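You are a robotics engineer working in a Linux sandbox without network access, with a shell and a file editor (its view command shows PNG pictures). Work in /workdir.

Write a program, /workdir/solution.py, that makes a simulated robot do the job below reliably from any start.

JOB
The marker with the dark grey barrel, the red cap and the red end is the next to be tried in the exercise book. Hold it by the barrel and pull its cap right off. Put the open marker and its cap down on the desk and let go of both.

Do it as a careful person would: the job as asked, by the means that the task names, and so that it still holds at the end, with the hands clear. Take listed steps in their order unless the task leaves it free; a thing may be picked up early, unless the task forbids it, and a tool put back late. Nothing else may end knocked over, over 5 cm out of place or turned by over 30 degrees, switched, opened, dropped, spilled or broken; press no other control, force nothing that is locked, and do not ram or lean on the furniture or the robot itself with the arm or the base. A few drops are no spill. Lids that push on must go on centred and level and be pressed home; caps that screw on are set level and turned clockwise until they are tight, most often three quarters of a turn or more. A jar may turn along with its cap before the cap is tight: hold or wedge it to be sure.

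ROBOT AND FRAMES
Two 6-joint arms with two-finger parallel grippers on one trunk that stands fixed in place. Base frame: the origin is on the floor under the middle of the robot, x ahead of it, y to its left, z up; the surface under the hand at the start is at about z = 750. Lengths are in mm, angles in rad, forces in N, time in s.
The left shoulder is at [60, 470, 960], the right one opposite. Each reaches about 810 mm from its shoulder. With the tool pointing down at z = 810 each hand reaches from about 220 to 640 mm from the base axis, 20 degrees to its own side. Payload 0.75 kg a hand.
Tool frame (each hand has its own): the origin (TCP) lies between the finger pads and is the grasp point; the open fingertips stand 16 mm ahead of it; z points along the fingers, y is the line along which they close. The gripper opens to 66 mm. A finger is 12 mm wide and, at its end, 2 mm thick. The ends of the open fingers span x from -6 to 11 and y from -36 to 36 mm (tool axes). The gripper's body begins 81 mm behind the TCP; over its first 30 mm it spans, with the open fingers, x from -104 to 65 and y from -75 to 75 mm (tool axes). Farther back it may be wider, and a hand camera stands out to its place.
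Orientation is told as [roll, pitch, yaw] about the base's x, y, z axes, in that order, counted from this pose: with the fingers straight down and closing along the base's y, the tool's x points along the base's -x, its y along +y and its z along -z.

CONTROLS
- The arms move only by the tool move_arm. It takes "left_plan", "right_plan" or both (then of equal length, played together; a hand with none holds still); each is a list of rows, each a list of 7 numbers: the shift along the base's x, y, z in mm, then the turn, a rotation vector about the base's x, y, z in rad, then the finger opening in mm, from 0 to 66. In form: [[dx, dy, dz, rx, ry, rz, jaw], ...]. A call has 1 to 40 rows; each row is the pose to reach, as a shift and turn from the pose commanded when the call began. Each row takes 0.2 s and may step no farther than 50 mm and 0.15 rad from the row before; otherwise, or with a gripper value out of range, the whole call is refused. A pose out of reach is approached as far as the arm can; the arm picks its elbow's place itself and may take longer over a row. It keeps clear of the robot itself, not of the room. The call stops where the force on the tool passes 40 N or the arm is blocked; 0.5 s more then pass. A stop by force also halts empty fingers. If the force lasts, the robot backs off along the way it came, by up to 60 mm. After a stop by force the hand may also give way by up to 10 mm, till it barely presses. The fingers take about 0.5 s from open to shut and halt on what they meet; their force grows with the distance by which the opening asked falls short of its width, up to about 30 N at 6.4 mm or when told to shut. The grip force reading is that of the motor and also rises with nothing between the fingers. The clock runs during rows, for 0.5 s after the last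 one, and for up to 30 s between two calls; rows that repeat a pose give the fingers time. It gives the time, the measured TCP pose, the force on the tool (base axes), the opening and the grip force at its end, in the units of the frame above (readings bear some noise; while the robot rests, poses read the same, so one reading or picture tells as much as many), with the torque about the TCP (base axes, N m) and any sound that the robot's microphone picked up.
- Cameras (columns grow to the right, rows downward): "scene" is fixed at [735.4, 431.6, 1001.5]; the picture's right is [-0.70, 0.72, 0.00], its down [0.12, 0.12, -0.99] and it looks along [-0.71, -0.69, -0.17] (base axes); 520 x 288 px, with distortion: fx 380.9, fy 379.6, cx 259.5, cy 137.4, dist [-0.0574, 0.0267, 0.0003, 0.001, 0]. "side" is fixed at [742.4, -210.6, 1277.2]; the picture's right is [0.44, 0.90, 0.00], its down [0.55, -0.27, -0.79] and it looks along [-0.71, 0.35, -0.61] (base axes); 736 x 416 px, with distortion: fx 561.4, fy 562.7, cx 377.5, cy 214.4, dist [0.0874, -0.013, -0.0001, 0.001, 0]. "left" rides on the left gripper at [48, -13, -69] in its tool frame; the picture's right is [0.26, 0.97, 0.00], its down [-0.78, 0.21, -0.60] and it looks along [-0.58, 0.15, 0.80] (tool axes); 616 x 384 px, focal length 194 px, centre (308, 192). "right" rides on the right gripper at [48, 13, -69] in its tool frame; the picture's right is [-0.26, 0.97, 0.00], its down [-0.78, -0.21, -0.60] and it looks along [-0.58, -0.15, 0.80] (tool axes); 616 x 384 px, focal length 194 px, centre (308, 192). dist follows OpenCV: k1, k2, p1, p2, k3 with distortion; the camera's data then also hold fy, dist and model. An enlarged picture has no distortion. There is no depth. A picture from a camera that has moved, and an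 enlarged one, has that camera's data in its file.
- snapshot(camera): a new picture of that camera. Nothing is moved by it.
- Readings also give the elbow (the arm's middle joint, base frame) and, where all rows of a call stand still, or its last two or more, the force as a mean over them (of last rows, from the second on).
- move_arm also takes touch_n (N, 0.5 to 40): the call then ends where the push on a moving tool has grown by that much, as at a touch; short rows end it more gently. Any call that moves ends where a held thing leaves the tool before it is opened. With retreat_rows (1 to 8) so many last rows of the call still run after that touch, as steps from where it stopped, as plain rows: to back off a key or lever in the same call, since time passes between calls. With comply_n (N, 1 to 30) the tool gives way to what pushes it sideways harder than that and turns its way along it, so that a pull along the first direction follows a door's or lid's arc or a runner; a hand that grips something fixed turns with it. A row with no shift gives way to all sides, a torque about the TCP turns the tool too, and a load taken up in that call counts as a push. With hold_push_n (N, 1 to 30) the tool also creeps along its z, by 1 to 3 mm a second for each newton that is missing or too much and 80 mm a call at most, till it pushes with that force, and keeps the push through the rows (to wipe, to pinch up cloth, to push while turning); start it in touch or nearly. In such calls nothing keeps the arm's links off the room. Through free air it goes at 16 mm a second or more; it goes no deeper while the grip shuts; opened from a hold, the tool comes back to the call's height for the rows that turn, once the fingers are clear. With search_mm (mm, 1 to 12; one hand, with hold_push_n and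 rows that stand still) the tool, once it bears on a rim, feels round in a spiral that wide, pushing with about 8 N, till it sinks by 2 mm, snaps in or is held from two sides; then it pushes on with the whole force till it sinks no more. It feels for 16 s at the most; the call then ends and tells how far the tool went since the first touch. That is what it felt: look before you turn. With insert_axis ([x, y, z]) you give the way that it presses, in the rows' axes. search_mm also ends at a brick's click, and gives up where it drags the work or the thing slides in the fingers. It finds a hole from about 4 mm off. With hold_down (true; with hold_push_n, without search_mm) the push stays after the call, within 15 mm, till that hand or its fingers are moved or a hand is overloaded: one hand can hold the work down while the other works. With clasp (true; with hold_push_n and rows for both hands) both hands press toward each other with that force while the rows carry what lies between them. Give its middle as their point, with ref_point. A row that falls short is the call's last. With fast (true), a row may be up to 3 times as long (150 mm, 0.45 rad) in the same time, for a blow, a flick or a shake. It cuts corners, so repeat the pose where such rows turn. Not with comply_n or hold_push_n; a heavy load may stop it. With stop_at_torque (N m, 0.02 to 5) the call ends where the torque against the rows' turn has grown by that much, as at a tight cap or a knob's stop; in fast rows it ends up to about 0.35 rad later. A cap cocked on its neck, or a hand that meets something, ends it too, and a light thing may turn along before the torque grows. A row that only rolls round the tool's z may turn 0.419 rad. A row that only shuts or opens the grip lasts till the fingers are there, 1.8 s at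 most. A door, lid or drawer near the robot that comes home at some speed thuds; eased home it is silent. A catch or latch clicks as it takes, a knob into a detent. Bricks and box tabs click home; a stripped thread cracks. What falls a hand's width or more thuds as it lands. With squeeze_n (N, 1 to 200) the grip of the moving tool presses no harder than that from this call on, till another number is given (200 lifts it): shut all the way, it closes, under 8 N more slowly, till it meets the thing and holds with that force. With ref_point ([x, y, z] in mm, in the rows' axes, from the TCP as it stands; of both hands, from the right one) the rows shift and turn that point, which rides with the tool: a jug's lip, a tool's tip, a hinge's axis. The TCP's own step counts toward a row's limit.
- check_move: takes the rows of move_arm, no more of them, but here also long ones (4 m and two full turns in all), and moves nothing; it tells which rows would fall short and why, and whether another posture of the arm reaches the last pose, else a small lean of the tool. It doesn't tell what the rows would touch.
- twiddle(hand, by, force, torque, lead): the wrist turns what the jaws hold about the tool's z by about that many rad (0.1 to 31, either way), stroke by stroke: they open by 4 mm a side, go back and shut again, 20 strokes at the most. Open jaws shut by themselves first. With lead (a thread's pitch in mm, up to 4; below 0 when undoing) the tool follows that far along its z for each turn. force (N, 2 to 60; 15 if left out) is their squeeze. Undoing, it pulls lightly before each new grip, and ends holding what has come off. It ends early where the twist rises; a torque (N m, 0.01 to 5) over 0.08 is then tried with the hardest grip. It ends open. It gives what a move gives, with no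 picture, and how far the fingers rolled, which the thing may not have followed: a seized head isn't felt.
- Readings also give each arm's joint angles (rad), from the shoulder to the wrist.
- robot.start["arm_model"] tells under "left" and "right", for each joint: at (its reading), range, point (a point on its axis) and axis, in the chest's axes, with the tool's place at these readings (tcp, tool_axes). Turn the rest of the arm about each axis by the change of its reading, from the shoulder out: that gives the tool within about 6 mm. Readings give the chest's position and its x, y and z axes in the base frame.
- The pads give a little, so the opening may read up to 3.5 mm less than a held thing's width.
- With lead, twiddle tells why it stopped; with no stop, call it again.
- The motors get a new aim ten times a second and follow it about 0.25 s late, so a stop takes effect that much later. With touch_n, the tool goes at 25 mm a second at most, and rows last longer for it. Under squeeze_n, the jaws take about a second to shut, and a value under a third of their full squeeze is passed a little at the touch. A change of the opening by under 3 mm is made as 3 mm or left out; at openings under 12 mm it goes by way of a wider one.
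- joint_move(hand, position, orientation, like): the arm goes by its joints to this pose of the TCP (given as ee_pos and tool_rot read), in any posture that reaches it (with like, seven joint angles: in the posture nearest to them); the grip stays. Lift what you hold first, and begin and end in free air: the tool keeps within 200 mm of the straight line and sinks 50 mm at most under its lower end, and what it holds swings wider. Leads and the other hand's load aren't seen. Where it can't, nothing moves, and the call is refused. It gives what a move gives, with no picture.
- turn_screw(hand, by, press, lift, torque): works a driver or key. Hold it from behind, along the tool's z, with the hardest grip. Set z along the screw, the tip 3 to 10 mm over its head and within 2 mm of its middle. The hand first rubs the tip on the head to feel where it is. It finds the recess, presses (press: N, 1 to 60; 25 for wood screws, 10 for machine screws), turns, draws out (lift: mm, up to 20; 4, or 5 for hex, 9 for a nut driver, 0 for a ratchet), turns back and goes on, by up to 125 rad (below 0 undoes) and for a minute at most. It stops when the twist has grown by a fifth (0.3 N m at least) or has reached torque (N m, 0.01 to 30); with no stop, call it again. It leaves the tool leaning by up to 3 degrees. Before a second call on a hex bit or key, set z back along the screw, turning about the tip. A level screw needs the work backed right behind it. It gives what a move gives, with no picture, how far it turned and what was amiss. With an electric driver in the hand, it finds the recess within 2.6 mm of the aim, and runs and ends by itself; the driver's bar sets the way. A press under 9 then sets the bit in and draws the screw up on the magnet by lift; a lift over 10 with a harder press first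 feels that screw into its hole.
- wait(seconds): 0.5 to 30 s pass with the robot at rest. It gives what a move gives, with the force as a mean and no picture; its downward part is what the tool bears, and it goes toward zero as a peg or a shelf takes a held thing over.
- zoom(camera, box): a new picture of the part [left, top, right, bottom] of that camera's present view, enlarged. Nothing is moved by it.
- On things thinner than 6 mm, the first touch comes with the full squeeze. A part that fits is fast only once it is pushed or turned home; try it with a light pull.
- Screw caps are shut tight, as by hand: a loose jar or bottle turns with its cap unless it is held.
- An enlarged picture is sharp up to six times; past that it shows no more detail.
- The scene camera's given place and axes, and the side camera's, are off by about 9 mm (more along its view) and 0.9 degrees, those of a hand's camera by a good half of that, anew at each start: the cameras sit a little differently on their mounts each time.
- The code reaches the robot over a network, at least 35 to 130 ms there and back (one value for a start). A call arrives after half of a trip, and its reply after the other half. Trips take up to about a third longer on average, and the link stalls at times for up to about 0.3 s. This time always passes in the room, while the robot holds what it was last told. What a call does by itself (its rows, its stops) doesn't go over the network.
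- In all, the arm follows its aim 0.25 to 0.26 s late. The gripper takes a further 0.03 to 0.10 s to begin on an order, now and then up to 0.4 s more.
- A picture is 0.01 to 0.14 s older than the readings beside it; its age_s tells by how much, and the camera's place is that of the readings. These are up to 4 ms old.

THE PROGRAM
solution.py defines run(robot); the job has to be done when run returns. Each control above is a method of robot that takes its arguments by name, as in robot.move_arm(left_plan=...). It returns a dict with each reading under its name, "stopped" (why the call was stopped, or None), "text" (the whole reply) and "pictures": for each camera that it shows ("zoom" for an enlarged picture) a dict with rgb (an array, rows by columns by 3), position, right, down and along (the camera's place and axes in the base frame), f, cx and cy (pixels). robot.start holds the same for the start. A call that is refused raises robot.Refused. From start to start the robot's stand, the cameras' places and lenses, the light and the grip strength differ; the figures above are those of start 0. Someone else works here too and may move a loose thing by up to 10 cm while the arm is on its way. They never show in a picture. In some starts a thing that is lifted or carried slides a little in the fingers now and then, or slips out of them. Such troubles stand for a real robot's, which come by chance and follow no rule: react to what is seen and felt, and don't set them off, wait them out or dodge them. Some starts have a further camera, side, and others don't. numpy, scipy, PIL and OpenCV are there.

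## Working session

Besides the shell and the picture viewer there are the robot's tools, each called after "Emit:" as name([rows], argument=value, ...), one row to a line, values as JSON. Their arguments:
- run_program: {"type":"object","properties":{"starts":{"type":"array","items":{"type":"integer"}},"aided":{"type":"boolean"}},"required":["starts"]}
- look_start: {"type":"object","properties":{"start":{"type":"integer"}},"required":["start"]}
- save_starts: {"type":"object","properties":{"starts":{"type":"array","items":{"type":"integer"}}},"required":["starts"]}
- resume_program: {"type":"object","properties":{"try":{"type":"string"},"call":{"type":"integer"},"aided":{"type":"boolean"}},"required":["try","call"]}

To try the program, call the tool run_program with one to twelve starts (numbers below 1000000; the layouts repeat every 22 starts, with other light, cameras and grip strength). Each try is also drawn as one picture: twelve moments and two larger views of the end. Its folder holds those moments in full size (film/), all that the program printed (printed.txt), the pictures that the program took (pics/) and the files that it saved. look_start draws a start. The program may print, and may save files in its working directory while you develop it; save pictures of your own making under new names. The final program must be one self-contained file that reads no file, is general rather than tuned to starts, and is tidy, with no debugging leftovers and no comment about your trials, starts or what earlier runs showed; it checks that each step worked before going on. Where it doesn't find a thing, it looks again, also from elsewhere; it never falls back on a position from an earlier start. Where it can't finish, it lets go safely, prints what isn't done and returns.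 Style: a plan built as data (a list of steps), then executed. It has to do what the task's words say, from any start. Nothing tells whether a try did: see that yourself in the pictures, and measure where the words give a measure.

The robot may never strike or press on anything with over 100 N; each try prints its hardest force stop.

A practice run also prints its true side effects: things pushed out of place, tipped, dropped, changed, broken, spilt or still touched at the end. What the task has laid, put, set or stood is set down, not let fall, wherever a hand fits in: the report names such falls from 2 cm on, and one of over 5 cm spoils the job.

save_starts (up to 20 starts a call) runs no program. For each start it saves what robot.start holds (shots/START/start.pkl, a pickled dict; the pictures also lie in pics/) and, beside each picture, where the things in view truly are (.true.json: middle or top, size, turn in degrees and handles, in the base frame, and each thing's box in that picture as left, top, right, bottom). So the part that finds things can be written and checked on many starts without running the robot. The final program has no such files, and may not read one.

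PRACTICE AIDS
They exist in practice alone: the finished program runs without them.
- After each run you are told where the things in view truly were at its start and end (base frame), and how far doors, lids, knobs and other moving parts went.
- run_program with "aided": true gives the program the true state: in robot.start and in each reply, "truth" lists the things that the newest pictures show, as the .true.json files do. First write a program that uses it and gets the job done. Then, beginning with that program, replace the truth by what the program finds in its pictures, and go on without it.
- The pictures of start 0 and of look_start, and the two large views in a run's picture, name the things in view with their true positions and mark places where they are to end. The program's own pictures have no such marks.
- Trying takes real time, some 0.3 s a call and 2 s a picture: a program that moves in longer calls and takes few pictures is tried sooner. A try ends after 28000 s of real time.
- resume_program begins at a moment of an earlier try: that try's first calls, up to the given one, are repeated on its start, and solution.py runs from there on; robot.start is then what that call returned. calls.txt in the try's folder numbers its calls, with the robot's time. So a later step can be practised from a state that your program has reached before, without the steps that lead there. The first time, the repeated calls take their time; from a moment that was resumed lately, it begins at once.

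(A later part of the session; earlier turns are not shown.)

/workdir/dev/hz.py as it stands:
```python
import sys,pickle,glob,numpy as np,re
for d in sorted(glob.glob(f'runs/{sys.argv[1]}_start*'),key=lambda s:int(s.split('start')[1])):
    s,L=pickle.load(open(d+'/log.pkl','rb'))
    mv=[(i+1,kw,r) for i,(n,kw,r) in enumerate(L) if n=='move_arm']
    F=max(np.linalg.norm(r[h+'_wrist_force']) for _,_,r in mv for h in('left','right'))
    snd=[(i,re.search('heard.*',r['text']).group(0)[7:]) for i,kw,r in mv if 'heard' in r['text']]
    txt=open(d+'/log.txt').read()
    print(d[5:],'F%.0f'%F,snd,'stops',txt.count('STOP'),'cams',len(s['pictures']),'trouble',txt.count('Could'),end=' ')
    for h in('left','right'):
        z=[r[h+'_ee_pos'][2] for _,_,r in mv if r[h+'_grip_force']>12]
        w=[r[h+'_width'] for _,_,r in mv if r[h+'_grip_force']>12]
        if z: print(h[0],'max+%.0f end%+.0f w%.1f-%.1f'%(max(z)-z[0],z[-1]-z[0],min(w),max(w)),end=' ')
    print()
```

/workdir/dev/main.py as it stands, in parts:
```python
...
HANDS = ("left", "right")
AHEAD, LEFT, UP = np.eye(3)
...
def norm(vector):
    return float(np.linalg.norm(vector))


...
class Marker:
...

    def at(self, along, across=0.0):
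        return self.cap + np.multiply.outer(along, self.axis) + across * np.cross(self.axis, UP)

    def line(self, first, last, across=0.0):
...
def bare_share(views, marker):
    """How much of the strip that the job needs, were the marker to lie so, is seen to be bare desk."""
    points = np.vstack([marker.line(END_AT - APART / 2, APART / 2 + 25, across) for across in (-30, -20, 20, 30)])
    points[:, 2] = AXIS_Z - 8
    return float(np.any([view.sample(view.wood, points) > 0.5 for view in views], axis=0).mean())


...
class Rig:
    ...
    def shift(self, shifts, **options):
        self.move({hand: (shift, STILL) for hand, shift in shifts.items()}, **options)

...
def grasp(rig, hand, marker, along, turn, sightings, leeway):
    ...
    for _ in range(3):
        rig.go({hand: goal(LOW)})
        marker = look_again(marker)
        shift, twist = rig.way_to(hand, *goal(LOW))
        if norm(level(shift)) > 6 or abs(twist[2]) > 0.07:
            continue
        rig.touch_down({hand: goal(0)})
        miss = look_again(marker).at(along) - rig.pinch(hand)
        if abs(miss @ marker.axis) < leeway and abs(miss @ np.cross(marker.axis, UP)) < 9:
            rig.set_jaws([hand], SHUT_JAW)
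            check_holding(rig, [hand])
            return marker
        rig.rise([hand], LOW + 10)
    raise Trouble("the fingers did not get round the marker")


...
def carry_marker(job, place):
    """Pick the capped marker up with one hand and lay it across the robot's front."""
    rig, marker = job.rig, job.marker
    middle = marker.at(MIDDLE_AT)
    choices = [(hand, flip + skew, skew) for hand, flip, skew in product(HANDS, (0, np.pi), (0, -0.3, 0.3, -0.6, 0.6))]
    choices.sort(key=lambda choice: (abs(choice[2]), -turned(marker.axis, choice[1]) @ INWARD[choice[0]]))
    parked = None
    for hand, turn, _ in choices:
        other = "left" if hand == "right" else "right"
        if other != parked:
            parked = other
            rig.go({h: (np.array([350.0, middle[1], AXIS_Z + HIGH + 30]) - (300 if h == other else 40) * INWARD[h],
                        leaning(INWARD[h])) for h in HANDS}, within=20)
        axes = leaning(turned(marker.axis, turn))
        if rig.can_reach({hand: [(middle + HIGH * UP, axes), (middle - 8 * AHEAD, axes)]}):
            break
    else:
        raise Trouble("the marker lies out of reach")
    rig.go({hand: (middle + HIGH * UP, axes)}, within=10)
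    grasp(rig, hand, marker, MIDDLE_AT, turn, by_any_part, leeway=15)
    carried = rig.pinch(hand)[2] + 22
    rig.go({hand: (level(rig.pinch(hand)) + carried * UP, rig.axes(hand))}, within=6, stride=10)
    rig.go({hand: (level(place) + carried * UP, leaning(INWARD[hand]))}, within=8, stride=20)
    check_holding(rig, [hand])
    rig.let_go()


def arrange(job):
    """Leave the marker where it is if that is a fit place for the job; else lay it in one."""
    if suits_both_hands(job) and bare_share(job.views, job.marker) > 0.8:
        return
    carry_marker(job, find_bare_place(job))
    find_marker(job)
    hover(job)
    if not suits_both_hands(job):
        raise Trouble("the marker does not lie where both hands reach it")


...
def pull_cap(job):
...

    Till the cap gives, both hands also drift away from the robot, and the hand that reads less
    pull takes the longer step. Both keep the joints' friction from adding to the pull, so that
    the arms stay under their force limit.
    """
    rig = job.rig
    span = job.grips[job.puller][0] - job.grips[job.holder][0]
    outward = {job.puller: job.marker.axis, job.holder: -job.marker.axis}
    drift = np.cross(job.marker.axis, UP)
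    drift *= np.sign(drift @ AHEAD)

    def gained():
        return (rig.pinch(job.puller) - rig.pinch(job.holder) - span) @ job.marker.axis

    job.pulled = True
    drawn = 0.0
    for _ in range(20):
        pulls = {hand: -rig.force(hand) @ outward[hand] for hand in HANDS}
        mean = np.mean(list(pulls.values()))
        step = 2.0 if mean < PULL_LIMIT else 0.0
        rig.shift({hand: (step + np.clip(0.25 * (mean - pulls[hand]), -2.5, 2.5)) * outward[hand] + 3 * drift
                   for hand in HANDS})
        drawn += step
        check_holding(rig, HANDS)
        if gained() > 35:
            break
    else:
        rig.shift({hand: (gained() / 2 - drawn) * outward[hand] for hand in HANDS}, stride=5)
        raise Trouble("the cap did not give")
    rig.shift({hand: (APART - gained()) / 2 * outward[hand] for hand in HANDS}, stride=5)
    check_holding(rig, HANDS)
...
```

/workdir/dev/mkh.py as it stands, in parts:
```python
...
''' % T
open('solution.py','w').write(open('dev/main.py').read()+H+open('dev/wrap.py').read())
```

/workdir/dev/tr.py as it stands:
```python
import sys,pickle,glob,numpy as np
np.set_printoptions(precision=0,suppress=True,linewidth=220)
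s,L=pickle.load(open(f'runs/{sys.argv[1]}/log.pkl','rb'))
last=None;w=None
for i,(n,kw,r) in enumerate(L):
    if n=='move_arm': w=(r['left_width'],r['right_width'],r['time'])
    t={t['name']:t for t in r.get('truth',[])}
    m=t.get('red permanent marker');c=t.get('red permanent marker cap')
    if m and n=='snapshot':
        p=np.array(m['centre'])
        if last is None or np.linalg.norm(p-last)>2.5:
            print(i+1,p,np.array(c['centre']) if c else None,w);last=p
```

```bash
cd /workdir && python - <<'E'
p='dev/main.py'
s=open(p).read()
s=s.replace('''    def at(self, along, across=0.0):
        return self.cap + np.multiply.outer(along, self.axis) + across * np.cross(self.axis, UP)
''','''    @property
    def side(self):
        """The level way across the marker that leads away from the robot."""
        return np.copysign(1, self.axis @ LEFT) * np.cross(self.axis, UP)

    def at(self, along, across=0.0):
        return self.cap + np.multiply.outer(along, self.axis) + across * self.side
''')
s=s.replace("for across in (-30, -20, 20, 30)])","for across in (-30, -20, 20, 35, 50)])")
s=s.replace("bare_share(job.views, job.marker) > 0.8","bare_share(job.views, job.marker) > 0.9")
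s=s.replace('''    drift = np.cross(job.marker.axis, UP)
    drift *= np.sign(drift @ AHEAD)
''','')
s=s.replace('''        rig.shift({hand: (step + np.clip(0.25 * (mean - pulls[hand]), -2.5, 2.5)) * outward[hand] + 3 * drift
                   for hand in HANDS})
''','''        steps = {hand: step + np.clip(0.25 * (mean - pulls[hand]), -2.5, 2.5) for hand in HANDS}
        rig.shift({hand: steps[hand] * outward[hand] + 3 * job.marker.side for hand in HANDS})
''')
s=s.replace("abs(miss @ np.cross(marker.axis, UP)) < 9","abs(miss @ marker.side) < 9")
open(p,'w').write(s)
E
for r in 012_start5 012_start6; do sed -n '/## lift/,/## put both/p' runs/$r/log.txt | cut -c1-190; done; grep -n "F\[.*\(2[5-9]\|3[0-9]\)" runs/012_start5/log.txt | grep -E "F\[[^]]*(2[5-9]|3[0-9])" | head
```

```text
## lift the marker
151 t129.7 |l d[0.  0.  8.4] p[312.8  32.2 768. ] F[ 1 -6 -4] w13.3/33 |r d[0.  0.  8.4] p[301.9 -63.5 767. ] F[-3 -2 -5] w14.6/33
152 t130.5 |l d[0.  0.  8.3] p[309.8  32.8 771. ] F[ 2 -8 -8] w13.3/33 |r d[0.  0.  8.4] p[298.9 -62.9 770. ] F[ -3   3 -10] w14.6/33
153 t131.3 |l d[0.  0.  6.3] p[309.6  33.1 776.7] F[-1 -4 -8] w13.3/33 |r d[0.  0.  6.3] p[298.6 -63.  775.6] F[ -1   5 -12] w14.6/32
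## pull the cap off
154 t132.1 |l d[ 3.   2.1 -0. ] p[310.4  33.2 777.7] F[ 0 -8 -7] w13.3/33 |r d[ 3.  -1.9  0. ] p[299.3 -62.7 776.9] F[ -2   6 -10] w14.6/33
155 t132.8 |l d[ 3.   1.8 -0. ] p[312.2  33.6 779.4] F[ -2 -10  -7] w13.3/33 |r d[ 3.  -2.2  0. ] p[301.7 -62.6 778.4] F[-3 10 -9] w14.6/32
156 t133.6 |l d[ 3.  2. -0.] p[314.5  33.  780.8] F[ -4 -11  -6] w13.3/33 |r d[ 3. -2.  0.] p[303.7 -62.9 780.1] F[ -3  11 -10] w14.6/33
157 t134.4 |l d[ 3.  2. -0.] p[316.7  33.3 782.2] F[ -1 -14  -7] w13.3/33 |r d[ 3. -2.  0.] p[305.9 -62.6 781.6] F[-3 13 -9] w14.6/33
158 t135.2 |l d[ 3.   1.9 -0. ] p[318.8  33.8 783.6] F[ -2 -14  -7] w13.3/33 |r d[ 3.  -2.1  0. ] p[308.5 -62.3 782.8] F[-4 14 -9] w14.6/33
159 t136.0 |l d[ 3.  2. -0.] p[330.1  45.  782.3] F[ 5 -7 -3] w13.3/33 |r d[ 3. -2.  0.] p[320.4 -72.9 782.2] F[ 4  6 -6] w14.6/32 SOUND ['heard: pop']
160 t136.8 |l d[ 3.   1.9 -0. ] p[332.9  47.4 781.9] F[ 2 -6 -4] w13.3/33 |r d[ 3.  -2.1  0. ] p[323.5 -75.4 782.4] F[ 5  7 -5] w14.6/34
161 t137.6 |l d[ 3.   2.1 -0. ] p[336.   49.7 782. ] F[ 3 -4 -3] w13.3/33 |r d[ 3.  -1.9  0. ] p[325.5 -77.9 782.3] F[ 1  2 -4] w14.6/33
162 t138.4 |l d[ 3.   1.7 -0. ] p[338.3  52.1 782.1] F[-1  0 -2] w13.3/33 |r d[ 3.  -2.3  0. ] p[329.  -80.6 782.2] F[ 1  4 -4] w14.6/33
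163 t139.8 |l d[ 0.  16.5 -0. ] p[337.2  69.7 774.5] F[ 11 -13  -8] w13.3/33 |r d[ -0.  -16.5   0. ] p[327.  -96.9 776.6] F[10 13 -8] w14.6/33
164 snapshot {'camera': 'right'} [([331.0, 37.0, 763.0], 92), ([326.0, -91.0, 768.0], 88)]
## put both parts down
## lift the marker
144 t122.2 |l d[0.  0.  8.4] p[344.5  27.4 761.8] F[ 2 -3 -2] w13.5/30 |r d[0.  0.  8.4] p[338.8 -67.4 764.3] F[5 6 0] w14.3/29
145 t123.0 |l d[0.  0.  8.3] p[339.5  27.7 761.8] F[  6 -12  -9] w13.4/30 |r d[0.  0.  8.3] p[334.1 -67.5 764.5] F[ 1  8 -8] w14.3/30
146 t123.8 |l d[0.  0.  8.4] p[338.7  27.8 769.4] F[  8 -13  -9] w13.4/30 |r d[0.  0.  8.2] p[333.2 -67.7 771.9] F[ 0  6 -8] w14.3/30
## pull the cap off
147 t124.7 |l d[ 3.1  0.9 -0. ] p[338.6  27.6 770. ] F[-1 -5 -8] w13.4/30 |r d[ 2.7 -3.1  0. ] p[333.6 -67.7 772.7] F[ 2 12 -8] w14.3/30
148 t125.5 |l d[ 3.3  2.5 -0. ] p[339.7  27.2 770.8] F[  2 -11  -8] w13.4/30 |r d[ 2.9 -1.5  0. ] p[334.5 -68.1 773.8] F[-1 11 -8] w14.3/29
149 t126.2 |l d[ 3.2  1.7 -0. ] p[341.   27.1 772.3] F[ -2 -10  -7] w13.4/30 |r d[ 2.8 -2.3  0. ] p[336.  -68.4 775.2] F[-3 11 -8] w14.3/30
150 t127.0 |l d[ 3.2  1.7 -0. ] p[352.6  36.  772.6] F[ 6 -7 -5] w13.4/30 |r d[ 2.8 -2.2  0. ] p[348.4 -78.5 775.7] F[ 3  5 -5] w14.3/30 SOUND ['heard: pop']
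151 t127.8 |l d[ 3.2  1.5 -0. ] p[354.8  38.3 772.8] F[ 1 -2 -5] w13.4/30 |r d[ 2.7 -2.5  0. ] p[350.6 -80.6 775.6] F[-1  0 -4] w14.3/30
152 t128.6 |l d[ 3.2  1.4 -0. ] p[357.4  41.2 772.4] F[-6  5 -5] w13.4/30 |r d[ 2.7 -2.6  0. ] p[353.6 -83.  775.9] F[ 2  3 -4] w14.3/30
153 t129.4 |l d[ 3.3  2.6 -0. ] p[359.8  42.9 772.6] F[-6  5 -3] w13.4/30 |r d[ 2.9 -1.4  0. ] p[355.5 -85.6 775.7] F[-3 -2 -4] w14.3/30
154 t130.2 |l d[ 3.2  1.9 -0. ] p[362.9  45.1 773.1] F[-7  6 -2] w13.4/30 |r d[ 2.8 -2.1  0. ] p[358.7 -88.7 775.7] F[-6 -6 -2] w14.3/30
155 t131.6 |l d[ 1.7 15.4 -0. ] p[363.4  59.8 765.3] F[ 12 -14  -9] w13.4/30 |r d[ -1.7 -15.4   0. ] p[ 357.5 -102.1  772. ] F[12 12 -9] w14.3/30
156 snapshot {'camera': 'right'} [([364.0, 27.0, 760.0], 91), ([362.0, -97.0, 766.0], 89)]
## put both parts down
31:31 t28.8 |r d[ -8.2 -33.6   1. ] p[338.7   7.7 813.1] F[-20 -27   2] w13.3/33
32:32 t30.0 |r d[ -4.8  -7.7 -24.5] p[330.4  -6.5 768.1] F[23 30 -7] w13.3/33
35:35 t32.6 |r d[-0.1 -0.3 -4. ] p[334.7   1.1 783.3] F[20 27 -5] w13.3/33
36:36 t33.4 |r d[-0.8 -1.5 -4. ] p[333.8  -0.3 778. ] F[21 28 -6] w13.3/33
46:46 t41.5 |r d[ 0.8  0.5 -4. ] p[332.5  -0.8 764.7] F[-20 -27  11] w13.3/33
50:50 t47.6 |r d[ 0.   0.9 22.5] p[332.8  -0.6 890.3] F[21 27 -1] w40.5/0
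91:88 t80.7 |l d[0.3 0.4 6.5] p[335.8   7.4 797.4] F[ 20 -26  -5] w13.3/33
```

```bash
cd /workdir && sed -i 's/carried = rig.pinch(hand)\[2\] + 22/carried = rig.pinch(hand)[2] + 18/' dev/main.py && python dev/mkh.py 1:278,0,83,1 2:350,30,45 13:410,-40,83 10:275,60,83 12:340,-115,70 15:345,130,100 && python -c "import solution"
```

```text
(no output)
```

Emit:
run_program(starts=[1,2,13,10,12,15], aided=true)

```text
start 1: the program ran to its end; ended at 97 s after 117 calls; force stops 0; side effects: red permanent marker was pushed out of place; picture: runs/013_start1/film.png
truly, at the start (base frame, mm): red permanent marker middle [338.0, -17.0, 758.0], turned -90.0 degrees; red permanent marker cap middle [345.0, 38.0, 759.0], turned -89.0 degrees; scale tare key middle [473.0, 285.0, 766.0], slid to -0.0 (shut 0.0, open 2.0); exercise book's left page middle [539.0, 49.0, 754.0], its own corners [[427.0, 104.0, 753.0], [444.0, -33.0, 752.0], [652.0, -6.0, 752.0], [635.0, 130.0, 756.0]], 100% lying open; exercise book cover middle [540.0, 47.0, 752.0], turned to 0.0 degrees (shut 180.0, open 0.0); exercise book's right page middle [557.0, -90.0, 754.0], its own corners [[444.0, -35.0, 752.0], [461.0, -171.0, 754.0], [670.0, -145.0, 753.0], [652.0, -8.0, 752.0]], 100% lying open; exercise book middle [557.0, -91.0, 752.0], turned -83.0 degrees; desk scale middle [556.0, 330.0, 759.0], turned -98.0 degrees; scale power key middle [488.0, 396.0, 766.0], slid to -0.0 (shut 0.0, open 2.0); game controller middle [662.0, -287.0, 768.0], turned -90.0 degrees; charging pad middle [450.0, -535.0, 754.0], turned -90.0 degrees
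truly, at the end (base frame, mm): red permanent marker middle [263.0, -49.0, 758.0], turned -177.0 degrees; red permanent marker cap middle [257.0, 74.0, 758.0], turned -178.0 degrees; exercise book's left page middle [539.0, 49.0, 754.0], its own corners [[427.0, 104.0, 753.0], [444.0, -33.0, 752.0], [652.0, -6.0, 752.0], [635.0, 130.0, 756.0]], 100% lying open; exercise book cover middle [540.0, 47.0, 752.0], turned to 0.0 degrees (shut 180.0, open 0.0); exercise book's right page middle [557.0, -90.0, 754.0], its own corners [[444.0, -35.0, 752.0], [461.0, -171.0, 754.0], [670.0, -145.0, 753.0], [652.0, -8.0, 752.0]], 100% lying open; exercise book middle [557.0, -91.0, 752.0], turned -83.0 degrees; scale tare key middle [473.0, 285.0, 766.0], slid to -0.0 (shut 0.0, open 2.0); scale power key middle [488.0, 396.0, 766.0], slid to -0.0 (shut 0.0, open 2.0); desk scale middle [556.0, 330.0, 759.0], turned -98.0 degrees
truly, parts that move: scale tare key slides from 0 (shut) to 2 (open) mm: -0 at the start, -0 to -0 on the way, -0 at the end; exercise book cover turns from 180 (shut) to 0 (open) degrees: 0 at the start, 0 to 0 on the way, 0 at the end; scale power key slides from 0 (shut) to 2 (open) mm: -0 at the start, -0 to -0 on the way, -0 at the end
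! harness over 42 (278.0, 0.0, 83.0, 1.0)
Done: the open marker and its cap lie on the desk.

start 2: the program ran to its end; ended at 152 s after 185 calls; force stops 0; side effects: none; picture: runs/013_start2/film.png
truly, at the start (base frame, mm): red permanent marker middle [338.0, 33.0, 758.0], turned -90.0 degrees; exercise book's right page middle [557.0, -40.0, 754.0], its own corners [[444.0, 15.0, 752.0], [461.0, -121.0, 754.0], [670.0, -95.0, 753.0], [652.0, 42.0, 752.0]], 100% lying open; exercise book middle [557.0, -41.0, 752.0], turned -83.0 degrees; red permanent marker cap middle [345.0, 88.0, 759.0], turned -89.0 degrees; scale tare key middle [473.0, 335.0, 766.0], slid to -0.0 (shut 0.0, open 2.0); game controller middle [662.0, -237.0, 768.0], turned -90.0 degrees; exercise book's left page middle [539.0, 99.0, 754.0], its own corners [[427.0, 154.0, 753.0], [444.0, 17.0, 752.0], [652.0, 44.0, 752.0], [635.0, 180.0, 756.0]], 100% lying open; exercise book cover middle [540.0, 97.0, 752.0], turned to 0.0 degrees (shut 180.0, open 0.0); thumb stick middle [706.0, -224.0, 793.0], turned to 0.0 degrees (shut 0.0, open 20.0); desk scale middle [556.0, 380.0, 759.0], turned -98.0 degrees; scale power key middle [488.0, 446.0, 766.0], slid to -0.0 (shut 0.0, open 2.0); charging pad middle [450.0, -485.0, 754.0], turned -90.0 degrees; blue big-tank marker middle [748.0, -32.0, 759.0], turned -76.0 degrees; blue big-tank marker cap middle [738.0, 20.0, 760.0], turned -76.0 degrees; navy felt pen middle [762.0, -9.0, 755.0], turned -169.0 degrees; blue refillable marker cap middle [766.0, 1.0, 770.0], turned -130.0 degrees
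truly, at the end (base frame, mm): red permanent marker middle [347.0, -15.0, 757.0], turned 85.0 degrees; red permanent marker cap middle [359.0, 107.0, 758.0], turned -84.0 degrees; exercise book's left page middle [539.0, 99.0, 754.0], its own corners [[427.0, 154.0, 753.0], [444.0, 17.0, 752.0], [652.0, 44.0, 752.0], [635.0, 180.0, 756.0]], 100% lying open; exercise book cover middle [540.0, 97.0, 752.0], turned to 0.0 degrees (shut 180.0, open 0.0); exercise book's right page middle [557.0, -40.0, 754.0], its own corners [[444.0, 15.0, 752.0], [461.0, -121.0, 754.0], [670.0, -95.0, 753.0], [652.0, 42.0, 752.0]], 100% lying open; exercise book middle [557.0, -41.0, 752.0], turned -83.0 degrees; scale tare key middle [473.0, 335.0, 766.0], slid to -0.0 (shut 0.0, open 2.0); desk scale middle [556.0, 380.0, 759.0], turned -98.0 degrees; scale power key middle [488.0, 446.0, 766.0], slid to -0.0 (shut 0.0, open 2.0); game controller middle [662.0, -237.0, 768.0], turned -90.0 degrees; blue big-tank marker cap middle [738.0, 20.0, 760.0], turned -76.0 degrees; navy felt pen cap middle [753.0, 47.0, 755.0], turned -166.0 degrees; pink felt pen cap middle [761.0, 82.0, 755.0], turned 2.0 degrees; black gel pen cap middle [723.0, 292.0, 756.0], turned -61.0 degrees; blue big-tank marker middle [748.0, -32.0, 759.0], turned -76.0 degrees; blue refillable marker cap middle [766.0, 1.0, 770.0], turned -130.0 degrees
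truly, parts that move: scale tare key slides from 0 (shut) to 2 (open) mm: -0 at the start, -0 to -0 on the way, -0 at the end; exercise book cover turns from 180 (shut) to 0 (open) degrees: 0 at the start, 0 to 0 on the way, 0 at the end; thumb stick turns from 0 (shut) to 20 (open) degrees: 0 at the start, 0 to 0 on the way, 0 at the end; scale power key slides from 0 (shut) to 2 (open) mm: -0 at the start, -0 to -0 on the way, -0 at the end
! harness over 45 (350.0, 30.0, 45.0)
Done: the open marker and its cap lie on the desk.

start 13: the program ran to its end; ended at 156 s after 181 calls; force stops 0; side effects: none; picture: runs/013_start13/film.png
truly, at the start (base frame, mm): red permanent marker middle [338.0, 33.0, 758.0], turned -90.0 degrees; red permanent marker cap middle [345.0, 88.0, 759.0], turned -89.0 degrees; scale tare key middle [473.0, 335.0, 766.0], slid to -0.0 (shut 0.0, open 2.0); exercise book's left page middle [539.0, 99.0, 754.0], its own corners [[427.0, 154.0, 753.0], [444.0, 17.0, 752.0], [652.0, 44.0, 752.0], [635.0, 180.0, 756.0]], 100% lying open; exercise book cover middle [540.0, 97.0, 752.0], turned to 0.0 degrees (shut 180.0, open 0.0); desk scale middle [556.0, 380.0, 759.0], turned -98.0 degrees; exercise book's right page middle [557.0, -40.0, 754.0], its own corners [[444.0, 15.0, 752.0], [461.0, -121.0, 754.0], [670.0, -95.0, 753.0], [652.0, 42.0, 752.0]], 100% lying open; exercise book middle [557.0, -41.0, 752.0], turned -83.0 degrees; scale power key middle [488.0, 446.0, 766.0], slid to -0.0 (shut 0.0, open 2.0); black gel pen cap middle [723.0, 292.0, 756.0], turned -61.0 degrees; clear gel pen cap middle [733.0, 311.0, 756.0], turned 101.0 degrees; game controller middle [662.0, -237.0, 768.0], turned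 -90.0 degrees
truly, at the end (base frame, mm): red permanent marker middle [394.0, -82.0, 757.0], turned 88.0 degrees; red permanent marker cap middle [399.0, 39.0, 758.0], turned -80.0 degrees; exercise book's left page middle [539.0, 99.0, 754.0], its own corners [[427.0, 154.0, 753.0], [444.0, 17.0, 752.0], [652.0, 44.0, 752.0], [635.0, 180.0, 756.0]], 100% lying open; exercise book cover middle [540.0, 97.0, 752.0], turned to 0.0 degrees (shut 180.0, open 0.0); exercise book's right page middle [557.0, -40.0, 754.0], its own corners [[444.0, 15.0, 752.0], [461.0, -121.0, 754.0], [670.0, -95.0, 753.0], [652.0, 42.0, 752.0]], 100% lying open; exercise book middle [557.0, -41.0, 752.0], turned -83.0 degrees; scale tare key middle [473.0, 335.0, 766.0], slid to -0.0 (shut 0.0, open 2.0); game controller middle [662.0, -237.0, 768.0], turned -90.0 degrees; thumb stick middle [706.0, -224.0, 793.0], turned to 0.0 degrees (shut 0.0, open 20.0); navy felt pen cap middle [753.0, 47.0, 755.0], turned -166.0 degrees; blue big-tank marker middle [748.0, -32.0, 759.0], turned -76.0 degrees; pink felt pen cap middle [761.0, 82.0, 755.0], turned 2.0 degrees; desk scale middle [556.0, 380.0, 759.0], turned -98.0 degrees; pink felt pen middle [772.0, 27.0, 755.0], turned 0.0 degrees; sky blue art marker cap middle [779.0, 80.0, 758.0], turned -105.0 degrees; charging pad middle [450.0, -485.0, 754.0], turned -90.0 degrees
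truly, parts that move: scale tare key slides from 0 (shut) to 2 (open) mm: -0 at the start, -0 to -0 on the way, -0 at the end; exercise book cover turns from 180 (shut) to 0 (open) degrees: 0 at the start, 0 to 0 on the way, 0 at the end; scale power key slides from 0 (shut) to 2 (open) mm: -0 at the start, -0 to -0 on the way, -0 at the end; thumb stick turns from 0 (shut) to 20 (open) degrees: 0 at the start, 0 to 0 on the way, 0 at the end; binder clip lever turns from 0 (shut) to 27 (open) degrees: -0 at the start, -0 to -0 on the way, -0 at the end
! harness over 47 (410.0, -40.0, 83.0)
Done: the open marker and its cap lie on the desk.

start 10: the program ran to its end; ended at 95 s after 117 calls; force stops 0; side effects: none; picture: runs/013_start10/film.png
truly, at the start (base frame, mm): red permanent marker middle [338.0, -17.0, 758.0], turned -90.0 degrees; red permanent marker cap middle [345.0, 38.0, 759.0], turned -89.0 degrees; exercise book's right page middle [557.0, -90.0, 754.0], its own corners [[444.0, -35.0, 752.0], [461.0, -171.0, 754.0], [670.0, -145.0, 753.0], [652.0, -8.0, 752.0]], 100% lying open; exercise book middle [557.0, -91.0, 752.0], turned -83.0 degrees; exercise book's left page middle [539.0, 49.0, 754.0], its own corners [[427.0, 104.0, 753.0], [444.0, -33.0, 752.0], [652.0, -6.0, 752.0], [635.0, 130.0, 756.0]], 100% lying open; exercise book cover middle [540.0, 47.0, 752.0], turned to 0.0 degrees (shut 180.0, open 0.0); game controller middle [662.0, -287.0, 768.0], turned -90.0 degrees; thumb stick middle [706.0, -274.0, 793.0], turned to 0.0 degrees (shut 0.0, open 20.0); charging pad middle [450.0, -535.0, 754.0], turned -90.0 degrees; desk scale middle [556.0, 330.0, 759.0], turned -98.0 degrees; blue big-tank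 marker middle [748.0, -82.0, 759.0], turned -76.0 degrees; charging pad lead middle [550.0, -579.0, 752.0]; blue big-tank marker cap middle [738.0, -30.0, 760.0], turned -76.0 degrees; blue refillable marker middle [780.0, -99.0, 765.0], turned -130.0 degrees; navy felt pen middle [762.0, -59.0, 755.0], turned -169.0 degrees; blue refillable marker cap middle [766.0, -49.0, 770.0], turned -130.0 degrees
truly, at the end (base frame, mm): red permanent marker middle [273.0, 26.0, 757.0], turned 81.0 degrees; red permanent marker cap middle [290.0, 150.0, 758.0], turned -88.0 degrees; exercise book's left page middle [539.0, 49.0, 754.0], its own corners [[427.0, 104.0, 753.0], [444.0, -33.0, 752.0], [652.0, -6.0, 752.0], [635.0, 130.0, 756.0]], 100% lying open; exercise book cover middle [540.0, 47.0, 752.0], turned to 0.0 degrees (shut 180.0, open 0.0); exercise book's right page middle [557.0, -90.0, 754.0], its own corners [[444.0, -35.0, 752.0], [461.0, -171.0, 754.0], [670.0, -145.0, 753.0], [652.0, -8.0, 752.0]], 100% lying open; exercise book middle [557.0, -91.0, 752.0], turned -83.0 degrees; desk scale middle [556.0, 330.0, 759.0], turned -98.0 degrees
truly, parts that move: exercise book cover turns from 180 (shut) to 0 (open) degrees: 0 at the start, 0 to 0 on the way, 0 at the end; thumb stick turns from 0 (shut) to 20 (open) degrees: 0 at the start, 0 to 0 on the way, 0 at the end; scale tare key slides from 0 (shut) to 2 (open) mm: -0 at the start, -0 to -0 on the way, -0 at the end; scale power key slides from 0 (shut) to 2 (open) mm: -0 at the start, -0 to -0 on the way, -0 at the end
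! harness over 44 (275.0, 60.0, 83.0)
Done: the open marker and its cap lie on the desk.

start 12: the program ran to its end; ended at 106 s after 133 calls; force stops 0; side effects: red permanent marker was pushed out of place; picture: runs/013_start12/film.png
truly, at the start (base frame, mm): red permanent marker middle [338.0, -17.0, 758.0], turned -90.0 degrees; red permanent marker cap middle [345.0, 38.0, 759.0], turned -89.0 degrees; exercise book's right page middle [557.0, -90.0, 754.0], its own corners [[444.0, -35.0, 752.0], [461.0, -171.0, 754.0], [670.0, -145.0, 753.0], [652.0, -8.0, 752.0]], 100% lying open; exercise book middle [557.0, -91.0, 752.0], turned -83.0 degrees; exercise book's left page middle [539.0, 49.0, 754.0], its own corners [[427.0, 104.0, 753.0], [444.0, -33.0, 752.0], [652.0, -6.0, 752.0], [635.0, 130.0, 756.0]], 100% lying open; exercise book cover middle [540.0, 47.0, 752.0], turned to 0.0 degrees (shut 180.0, open 0.0); game controller middle [662.0, -287.0, 768.0], turned -90.0 degrees; desk scale middle [556.0, 330.0, 759.0], turned -98.0 degrees; charging pad middle [450.0, -535.0, 754.0], turned -90.0 degrees
truly, at the end (base frame, mm): red permanent marker middle [331.0, -137.0, 758.0], turned -19.0 degrees; red permanent marker cap middle [365.0, -32.0, 758.0], turned -99.0 degrees; exercise book's left page middle [539.0, 49.0, 754.0], its own corners [[427.0, 104.0, 753.0], [444.0, -33.0, 752.0], [652.0, -6.0, 752.0], [635.0, 130.0, 756.0]], 100% lying open; exercise book cover middle [540.0, 47.0, 752.0], turned to 0.0 degrees (shut 180.0, open 0.0); exercise book's right page middle [557.0, -90.0, 754.0], its own corners [[444.0, -35.0, 752.0], [461.0, -171.0, 754.0], [670.0, -145.0, 753.0], [652.0, -8.0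, 752.0]], 100% lying open; exercise book middle [557.0, -91.0, 752.0], turned -83.0 degrees; game controller middle [662.0, -287.0, 768.0], turned -90.0 degrees; navy felt pen cap middle [753.0, -3.0, 755.0], turned -166.0 degrees; blue refillable marker cap middle [766.0, -49.0, 770.0], turned -130.0 degrees; desk scale middle [556.0, 330.0, 759.0], turned -98.0 degrees; charging pad middle [450.0, -535.0, 754.0], turned -90.0 degrees; pink felt pen middle [772.0, -23.0, 755.0], turned 0.0 degrees; sky blue art marker cap middle [779.0, 30.0, 758.0], turned -105.0 degrees; sky blue art marker middle [792.0, -32.0, 758.0], turned -119.0 degrees; red whiteboard marker middle [800.0, -72.0, 775.0], turned -164.0 degrees; black dry-wipe marker middle [804.0, 40.0, 758.0], turned 7.0 degrees
truly, parts that move: exercise book cover turns from 180 (shut) to 0 (open) degrees: 0 at the start, 0 to 0 on the way, 0 at the end; scale tare key slides from 0 (shut) to 2 (open) mm: -0 at the start, -0 to -0 on the way, -0 at the end
! harness over 44 (340.0, -115.0, 70.0)
Done: the open marker and its cap lie on the desk.

start 15: the program ran to its end; ended at 109 s after 134 calls; force stops 0; side effects: red permanent marker was pushed out of place; picture: runs/013_start15/film.png
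truly, at the start (base frame, mm): red permanent marker middle [338.0, 33.0, 758.0], turned -90.0 degrees; red permanent marker cap middle [345.0, 88.0, 759.0], turned -89.0 degrees; scale tare key middle [473.0, 335.0, 766.0], slid to -0.0 (shut 0.0, open 2.0); exercise book's left page middle [539.0, 99.0, 754.0], its own corners [[427.0, 154.0, 753.0], [444.0, 17.0, 752.0], [652.0, 44.0, 752.0], [635.0, 180.0, 756.0]], 100% lying open; exercise book cover middle [540.0, 97.0, 752.0], turned to 0.0 degrees (shut 180.0, open 0.0); desk scale middle [556.0, 380.0, 759.0], turned -98.0 degrees; exercise book's right page middle [557.0, -40.0, 754.0], its own corners [[444.0, 16.0, 752.0], [461.0, -121.0, 754.0], [670.0, -95.0, 753.0], [652.0, 42.0, 752.0]], 100% lying open; exercise book middle [557.0, -41.0, 752.0], turned -83.0 degrees; black gel pen cap middle [723.0, 293.0, 756.0], turned -61.0 degrees; clear gel pen cap middle [733.0, 311.0, 756.0], turned 101.0 degrees
truly, at the end (base frame, mm): red permanent marker middle [358.0, 92.0, 757.0], turned 98.0 degrees; red permanent marker cap middle [319.0, 213.0, 758.0], turned -171.0 degrees; scale tare key middle [473.0, 335.0, 766.0], slid to -0.0 (shut 0.0, open 2.0); exercise book's left page middle [539.0, 99.0, 754.0], its own corners [[427.0, 154.0, 753.0], [444.0, 17.0, 752.0], [652.0, 44.0, 752.0], [635.0, 180.0, 756.0]], 100% lying open; exercise book cover middle [540.0, 97.0, 752.0], turned to 0.0 degrees (shut 180.0, open 0.0); exercise book's right page middle [557.0, -40.0, 754.0], its own corners [[444.0, 16.0, 752.0], [461.0, -121.0, 754.0], [670.0, -95.0, 753.0], [652.0, 42.0, 752.0]], 100% lying open; exercise book middle [557.0, -41.0, 752.0], turned -83.0 degrees; scale power key middle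 [488.0, 446.0, 766.0], slid to -0.0 (shut 0.0, open 2.0); desk scale middle [556.0, 380.0, 759.0], turned -98.0 degrees; black gel pen cap middle [723.0, 293.0, 756.0], turned -61.0 degrees; blue big-tank marker middle [748.0, -32.0, 759.0], turned -76.0 degrees; clear gel pen cap middle [733.0, 311.0, 756.0], turned 101.0 degrees
truly, parts that move: scale tare key slides from 0 (shut) to 2 (open) mm: -0 at the start, -0 to -0 on the way, -0 at the end; exercise book cover turns from 180 (shut) to 0 (open) degrees: 0 at the start, 0 to 0 on the way, 0 at the end; thumb stick turns from 0 (shut) to 20 (open) degrees: 0 at the start, 0 to 0 on the way, 0 at the end; scale power key slides from 0 (shut) to 2 (open) mm: -0 at the start, -0 to -0 on the way, -0 at the end
! harness over 49 (345.0, 130.0, 100.0)
Done: the open marker and its cap lie on the desk.
```

```bash
cd /workdir && python dev/hz.py 013; for s in 1 2 13 10 12 15; do echo == $s; python dev/tr.py 013_start$s; done
```

```text
013_start1 F35 [(93, 'pop')] stops 0 cams 4 trouble 0 l max+16 end+0 w15.7-16.0 r max+14 end-0 w13.4-13.7 
013_start2 F22 [(163, 'pop')] stops 0 cams 4 trouble 0 l max+41 end+0 w13.6-14.6 r max+15 end-0 w13.6-13.6 
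013_start10 F27 [(92, 'pop')] stops 0 cams 4 trouble 0 l max+13 end-0 w14.3-14.4 r max+42 end-0 w13.4-13.5 
013_start12 F32 [(108, 'pop')] stops 0 cams 4 trouble 0 l max+29 end+1 w14.5-15.4 r max+30 end+1 w13.3-13.6 
013_start13 F30 [(159, 'pop')] stops 0 cams 4 trouble 0 l max+25 end+0 w13.6-14.7 r max+30 end-2 w13.5-13.6 
013_start15 F36 [(108, 'pop')] stops 0 cams 4 trouble 0 l max+22 end+1 w14.4-14.4 r max+45 end-2 w13.3-13.3 
== 1
1 [338. -17. 758.] [345.  38. 759.] None
41 [267. -16. 758.] [264.  39. 758.] (66.1, 66.1, 42.1)
70 [261. -16. 758.] [259.  40. 758.] (66.1, 13.7, 61.4)
100 [290. -55. 763.] [287.  76. 764.] (15.7, 13.4, 84.1)
114 [263. -49. 758.] [257.  74. 758.] (39.8, 39.5, 96.7)
== 2
1 [338.  33. 758.] [345.  88. 759.] None
50 [343.  25. 758.] [385.  61. 759.] (65.6, 66.0, 44.7)
106 [348.  18. 758.] [354.  73. 759.] (39.4, 66.0, 93.1)
167 [368. -18. 761.] [381. 108. 768.] (14.6, 13.6, 137.4)
182 [347. -15. 757.] [359. 107. 758.] (39.4, 39.4, 151.2)
== 13
1 [338.  33. 758.] [345.  88. 759.] None
49 [412. -44. 758.] [417.  11. 759.] (66.0, 65.6, 46.9)
107 [392. -51. 758.] [393.   4. 759.] (39.6, 65.6, 97.2)
162 [413. -86. 768.] [419.  42. 767.] (14.7, 13.6, 139.4)
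178 [394. -82. 757.] [399.  39. 758.] (39.6, 39.6, 154.9)
== 10
1 [338. -17. 758.] [345.  38. 759.] None
48 [276.  59. 758.] [284. 114. 759.] (66.0, 66.0, 43.8)
99 [293.  26. 759.] [310. 152. 769.] (14.4, 13.4, 80.8)
114 [273.  26. 757.] [290. 150. 758.] (40.3, 40.4, 94.5)
== 12
1 [338. -17. 758.] [345.  38. 759.] None
51 [ 339. -105.  758.] [357. -52. 759.] (66.1, 66.1, 44.5)
111 [ 379. -139.  778.] [417. -31. 776.] (14.5, 13.3, 87.6)
130 [ 331. -137.  758.] [365. -32. 758.] (40.3, 40.6, 105.6)
== 15
1 [338.  33. 758.] [345.  88. 759.] None
55 [346. 124. 758.] [337. 179. 759.] (65.9, 65.9, 48.9)
80 [350. 125. 758.] [341. 180. 759.] (65.9, 13.3, 65.9)
111 [380.  86. 758.] [364. 211. 774.] (14.4, 13.3, 89.6)
131 [358.  92. 757.] [319. 213. 758.] (40.6, 40.6, 108.2)
```

```bash
cd /workdir && for r in 013_start12; do sed -n '/## lift/,/## raise/p' runs/$r/log.txt | cut -c1-170; done
```

```text
## lift the marker
91 t73.0 |l d[0.  0.  8.4] p[359.4 -41.  765.4] F[-1 -1  0] w14.5/24 |r d[0.  0.  8.4] p[ 332.1 -138.4  764.3] F[ 2  6 -7] w13.6/24
92 t73.7 |l d[0.  0.  8.3] p[356.5 -42.7 766.2] F[-3 -1 -3] w14.5/24 |r d[0.  0.  8.4] p[ 329.2 -140.3  766.1] F[  5  11 -14] w13.3/24
93 t74.5 |l d[0.  0.  7.8] p[355.3 -42.9 771.2] F[-1 -5 -5] w14.5/24 |r d[0.  0.  7.1] p[ 328.1 -140.9  771.3] F[  2   9 -14] w13.3/24
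## pull the cap off
94 t75.2 |l d[ 3.7  1.3 -0. ] p[356.6 -43.  773.4] F[-5 -1 -4] w14.5/24 |r d[ 2.3 -2.4  0. ] p[ 329.3 -140.7  773.3] F[  2  11 -11] w13.3/24
95 t76.0 |l d[ 3.9  1.9 -0. ] p[358.2 -43.4 774.7] F[-6 -2 -4] w14.5/24 |r d[ 2.5 -1.9  0. ] p[ 331.  -141.   774.8] F[ -1  11 -10] w13.3/24
96 t76.8 |l d[ 3.8  1.6 -0. ] p[361.1 -43.3 777.1] F[-8  0 -2] w14.5/24 |r d[ 2.4 -2.1  0. ] p[ 333.9 -141.   776.8] F[-1 12 -9] w13.3/24
97 t77.5 |l d[ 3.9  1.8 -0. ] p[364.7 -43.7 781. ] F[-13   4  -1] w14.5/24 |r d[ 2.5 -1.9  0. ] p[ 337.7 -141.1  780.1] F[-2 12 -6] w13.3/24
98 t78.3 |l d[ 3.9  2.  -0. ] p[367.1 -43.6 782.6] F[-13   2  -1] w14.5/24 |r d[ 2.5 -1.8  0. ] p[ 340.3 -140.9  781.5] F[ 0 14 -6] w13.3/24
99 t79.0 |l d[ 3.9  2.  -0. ] p[369.  -43.7 785.2] F[-14   2   0] w14.8/24 |r d[ 2.6 -1.7  0. ] p[ 342.3 -141.2  783.6] F[-1 16 -5] w13.3/24
100 t79.8 |l d[ 4.   2.2 -0. ] p[371.5 -43.7 786.8] F[-15   1  -1] w14.8/24 |r d[ 2.6 -1.6  0. ] p[ 344.8 -141.   785. ] F[-2 16 -5] w13.3/24
101 t80.5 |l d[ 3.9  2.  -0. ] p[373.7 -43.7 788.2] F[-16  -1  -1] w14.8/24 |r d[ 2.6 -1.7  0. ] p[ 347.1 -141.1  786.1] F[-1 19 -4] w13.6/24
102 t81.3 |l d[ 4.   2.1 -0. ] p[376.9 -43.4 790.7] F[-18   0   0] w14.8/24 |r d[ 2.6 -1.7  0. ] p[ 350.5 -141.1  787.5] F[-2 19 -4] w13.3/24
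103 t82.1 |l d[ 4.  2. -0.] p[382.5 -41.2 791.9] F[-18   2   1] w15.4/24 |r d[ 2.6 -1.7  0. ] p[ 353.6 -143.9  787.9] F[-1 17 -2] w13.3/24
104 t82.8 |l d[ 4.   2.2 -0. ] p[383.7 -41.2 792.4] F[-18   0   1] w14.8/24 |r d[ 2.6 -1.6  0. ] p[ 355.1 -144.2  788.5] F[-3 18 -2] w13.3/24
105 t83.6 |l d[ 3.9  1.9 -0. ] p[389.6 -38.5 793.3] F[-18   0   2] w15.1/23 |r d[ 2.5 -1.8  0. ] p[ 358.6 -146.6  789. ] F[-1 17 -2] w13.3/24
106 t84.3 |l d[ 3.9  2.  -0. ] p[391.3 -39.4 793.8] F[-19  -1   2] w14.8/24 |r d[ 2.5 -1.8  0. ] p[ 360.4 -147.4  789.8] F[-5 17 -2] w13.3/24
107 t85.1 |l d[ 3.8  1.7 -0. ] p[392.8 -40.5 794. ] F[-19  -2   2] w15.1/24 |r d[ 2.4 -2.1  0. ] p[ 362.2 -148.6  790.1] F[-3 19 -2] w13.3/24
108 t85.8 |l d[ 3.9  1.8 -0. ] p[400.3 -34.  793. ] F[-14   9   3] w14.8/24 |r d[ 2.5 -1.9  0. ] p[ 366.2 -152.8  790. ] F[-4  1  1] w13.3/24 SOUND ['heard: pop']
109 t86.7 |l d[ 3.7  1.2 -0. ] p[421.9 -11.6 784.4] F[-20  20   3] w14.5/25 |r d[ 2.3 -2.5  0. ] p[ 374.2 -166.5  788.4] F[-2  0  3] w13.3/24
110 t87.6 |l d[ 1.6  4.2 -0. ] p[425.2  -8.9 784.5] F[ 2 -4  2] w14.5/24 |r d[-1.6 -4.2  0. ] p[ 372.1 -171.2  785.4] F[4 4 2] w13.3/24
111 snapshot {'camera': 'left'} [([379.0, -139.0, 778.0], 89), ([417.0, -31.0, 776.0], 85)]
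## put both parts down
112 t89.4 |l d[-52.5   1.7  -7.2] p[375.7  -0.7 765.9] F[ 17 -15  -2] w14.5/24 |r d[-50.9   0.9  -9.2] p[ 318.6 -175.8  766.7] F[10  8 -9] w13.3/24
113 t90.5 |l d[-3.  -6.5 11.4] p[367.1  -5.3 766.1] F[ 9 -9 -9] w14.5/24 |r d[2.6 5.5 9.5] p[ 321.6 -170.5  775.6] F[10  8 -9] w13.3/24
114 t91.5 |l d[ 5.6 -1.9 11.2] p[368.7  -7.7 774.3] F[ 1 -1 -8] w14.5/24
115 t92.3 |l d[ 2.8  0.4 -4. ] p[373.2  -8.7 777.6] F[-3  3 -4] w14.5/24 |r d[ 0.  -0.1 -4. ] p[ 322.7 -168.6  776.7] F[ 6  5 -4] w13.3/24
116 t93.1 |l d[-0.4  1.1 -4. ] p[374.2  -8.6 777.9] F[ 5 -6 -3] w14.5/25 |r d[-1.  -1.2 -4. ] p[ 322.6 -168.5  776.8] F[0 0 0] w13.3/24
117 t94.0 |l d[-1.1  1.  -4. ] p[373.9  -8.1 775.7] F[ 11 -14  -3] w14.5/23 |r d[-1.  -1.3 -4. ] p[ 323.6 -168.   777.7] F[-1  0  3] w13.3/24
118 t94.9 |l d[-0.9  0.6 -4. ] p[374.   -8.7 775. ] F[  9 -11  -1] w14.5/24 |r d[-1.7 -1.6 -4. ] p[ 322.3 -170.   773.7] F[ 1 -3  4] w13.3/24
119 t95.8 |l d[-0.9  1.1 -4. ] p[374.3  -7.7 773.9] F[ 6 -7 -1] w14.5/24 |r d[-0.7 -0.2 -4. ] p[ 320.7 -171.5  769.3] F[-6 -6  5] w13.3/24
120 t96.6 |l d[-1.1  0.4 -4. ] p[374.5  -7.4 773.7] F[-2  1  1] w14.5/24 |r d[ 0.4  0.8 -4. ] p[ 319.3 -171.6  765.4] F[-6 -7 11] w13.3/24
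121 t97.3 |l d[-1.3  0.2 -4. ] p[374.   -7.5 773.5] F[-10  14   4] w14.5/24 |r d[ 1.4  0.9 -4. ] p[ 322.3 -168.5  765.1] F[ -7 -10  15] w13.3/23
122 t98.1 |l d[-0.9  0.2 -4. ] p[372.4  -7.3 769.8] F[-7  8  5] w14.5/25
123 t98.8 |l d[ 0.2  0.1 -4. ] p[372.3  -6.9 765.9] F[-13  17   6] w14.5/24
124 t99.7 |l d[ 0.3 -0.2 -4. ] p[372.7  -9.1 766. ] F[-10  12   8] w14.5/24
125 t100.5 |l d[-0.   1.3 -4. ] p[373.   -9.4 766. ] F[-4  6 12] w14.5/24
126 t101.3 |l d[0. 0. 5.] p[373.   -9.5 766. ] F[ 2 -3  7] w14.5/24 |r d[0. 0. 5.] p[ 322.8 -168.2  764.9] F[-4 -2  3] w13.6/24
127 t102.7 |l d[0. 0. 0.] p[375.   -8.7 765.6] F[ 7 -7  6] w40.0/0 |r d[0. 0. 0.] p[ 326.9 -170.1  765.9] F[5 0 4] w39.7/0
## raise the hands
```

```bash
cd /workdir && cat > dev/pl.py <<'E'
import sys,pickle,glob,numpy as np,re
for d in sorted(sum([glob.glob(f'runs/{a}_start*') for a in sys.argv[1:]],[]),key=lambda s:int(s.split('start')[1])):
    s,L=pickle.load(open(d+'/log.pkl','rb'))
    mv=[(i+1,kw,r) for i,(n,kw,r) in enumerate(L) if n=='move_arm']
    k=[j for j,(i,kw,r) in enumerate(mv) if 'pop' in r['text']]
    if not k: continue
    k=k[0]
    txt=open(d+'/log.txt').read()
    i0=int(re.findall(r'## pull the cap off\n(\d+)',txt)[-1])
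    j0=[j for j,(i,_,_) in enumerate(mv) if i==i0][0]
    sp=lambda r:np.linalg.norm(np.subtract(r['left_ee_pos'],r['right_ee_pos']))
    r=mv[k-1][2]
    print(d[5:],'steps',k-j0+1,'grip %.0f'%r['left_grip_force'],'slid %.1f'%(sp(r)-sp(mv[j0-1][2])),'after %.0f'%(sp(mv[k][2])-sp(mv[j0-1][2])),'F',np.round(r['left_wrist_force']),np.round(r['right_wrist_force']))
E
python dev/pl.py 010 011 012 013
```

```text
010_start0 steps 8 grip 30 slid 0.3 after 26 F [-16.  -2.   3.] [ 2. 13.  0.]
011_start0 steps 6 grip 30 slid 0.2 after 28 F [-8. -9. -6.] [ 1. 15. -6.]
010_start1 steps 7 grip 24 slid 0.4 after 27 F [-8. -8.  1.] [-1. 17. -4.]
013_start1 steps 5 grip 24 slid -0.1 after 16 F [ -2. -16.  -8.] [-1. 18. -9.]
010_start2 steps 6 grip 23 slid 1.2 after 22 F [ -8. -10.  -3.] [ 1. 16. -5.]
013_start2 steps 7 grip 23 slid 0.7 after 27 F [ -6. -12.  -7.] [ 0. 14. -6.]
012_start4 steps 6 grip 24 slid 0.6 after 25 F [ -5. -12.  -8.] [-3. 14. -6.]
012_start5 steps 6 grip 33 slid -0.1 after 22 F [ -2. -14.  -7.] [-4. 14. -9.]
012_start6 steps 4 grip 30 slid -0.0 after 19 F [ -2. -10.  -7.] [-3. 11. -8.]
011_start9 steps 11 grip 33 slid 0.9 after 42 F [-12. -13.  -3.] [-2. 17. -2.]
011_start10 steps 6 grip 28 slid 0.5 after 21 F [-5. -9. -5.] [ 3. 17. -7.]
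013_start10 steps 3 grip 28 slid -0.0 after 13 F [ -3. -11.  -8.] [ 3. 17. -6.]
011_start12 steps 10 grip 24 slid -0.8 after 31 F [-10. -13.  -1.] [ 7. 27. -4.]
013_start12 steps 15 grip 24 slid 10.7 after 22 F [-19.  -2.   2.] [-3. 19. -2.]
011_start13 steps 8 grip 21 slid 0.5 after 31 F [-10. -12.  -4.] [13. 31. -5.]
012_start13 steps 10 grip 21 slid 0.5 after 41 F [-14.  -5.  -1.] [-7. 12. -4.]
013_start13 steps 8 grip 20 slid -0.1 after 31 F [-8. -9. -5.] [-6. 11. -6.]
011_start14 steps 8 grip 32 slid 0.3 after 31 F [-9. -9. -4.] [ 8. 26. -5.]
011_start15 steps 9 grip 33 slid 0.1 after 27 F [ -9. -14.  -4.] [ 7. 25. -6.]
013_start15 steps 9 grip 33 slid 0.3 after 31 F [ -9. -15.  -6.] [ 2. 23. -0.]
011_start16 steps 9 grip 25 slid 0.7 after 32 F [-10. -10.  -3.] [ 4. 22. -4.]
```

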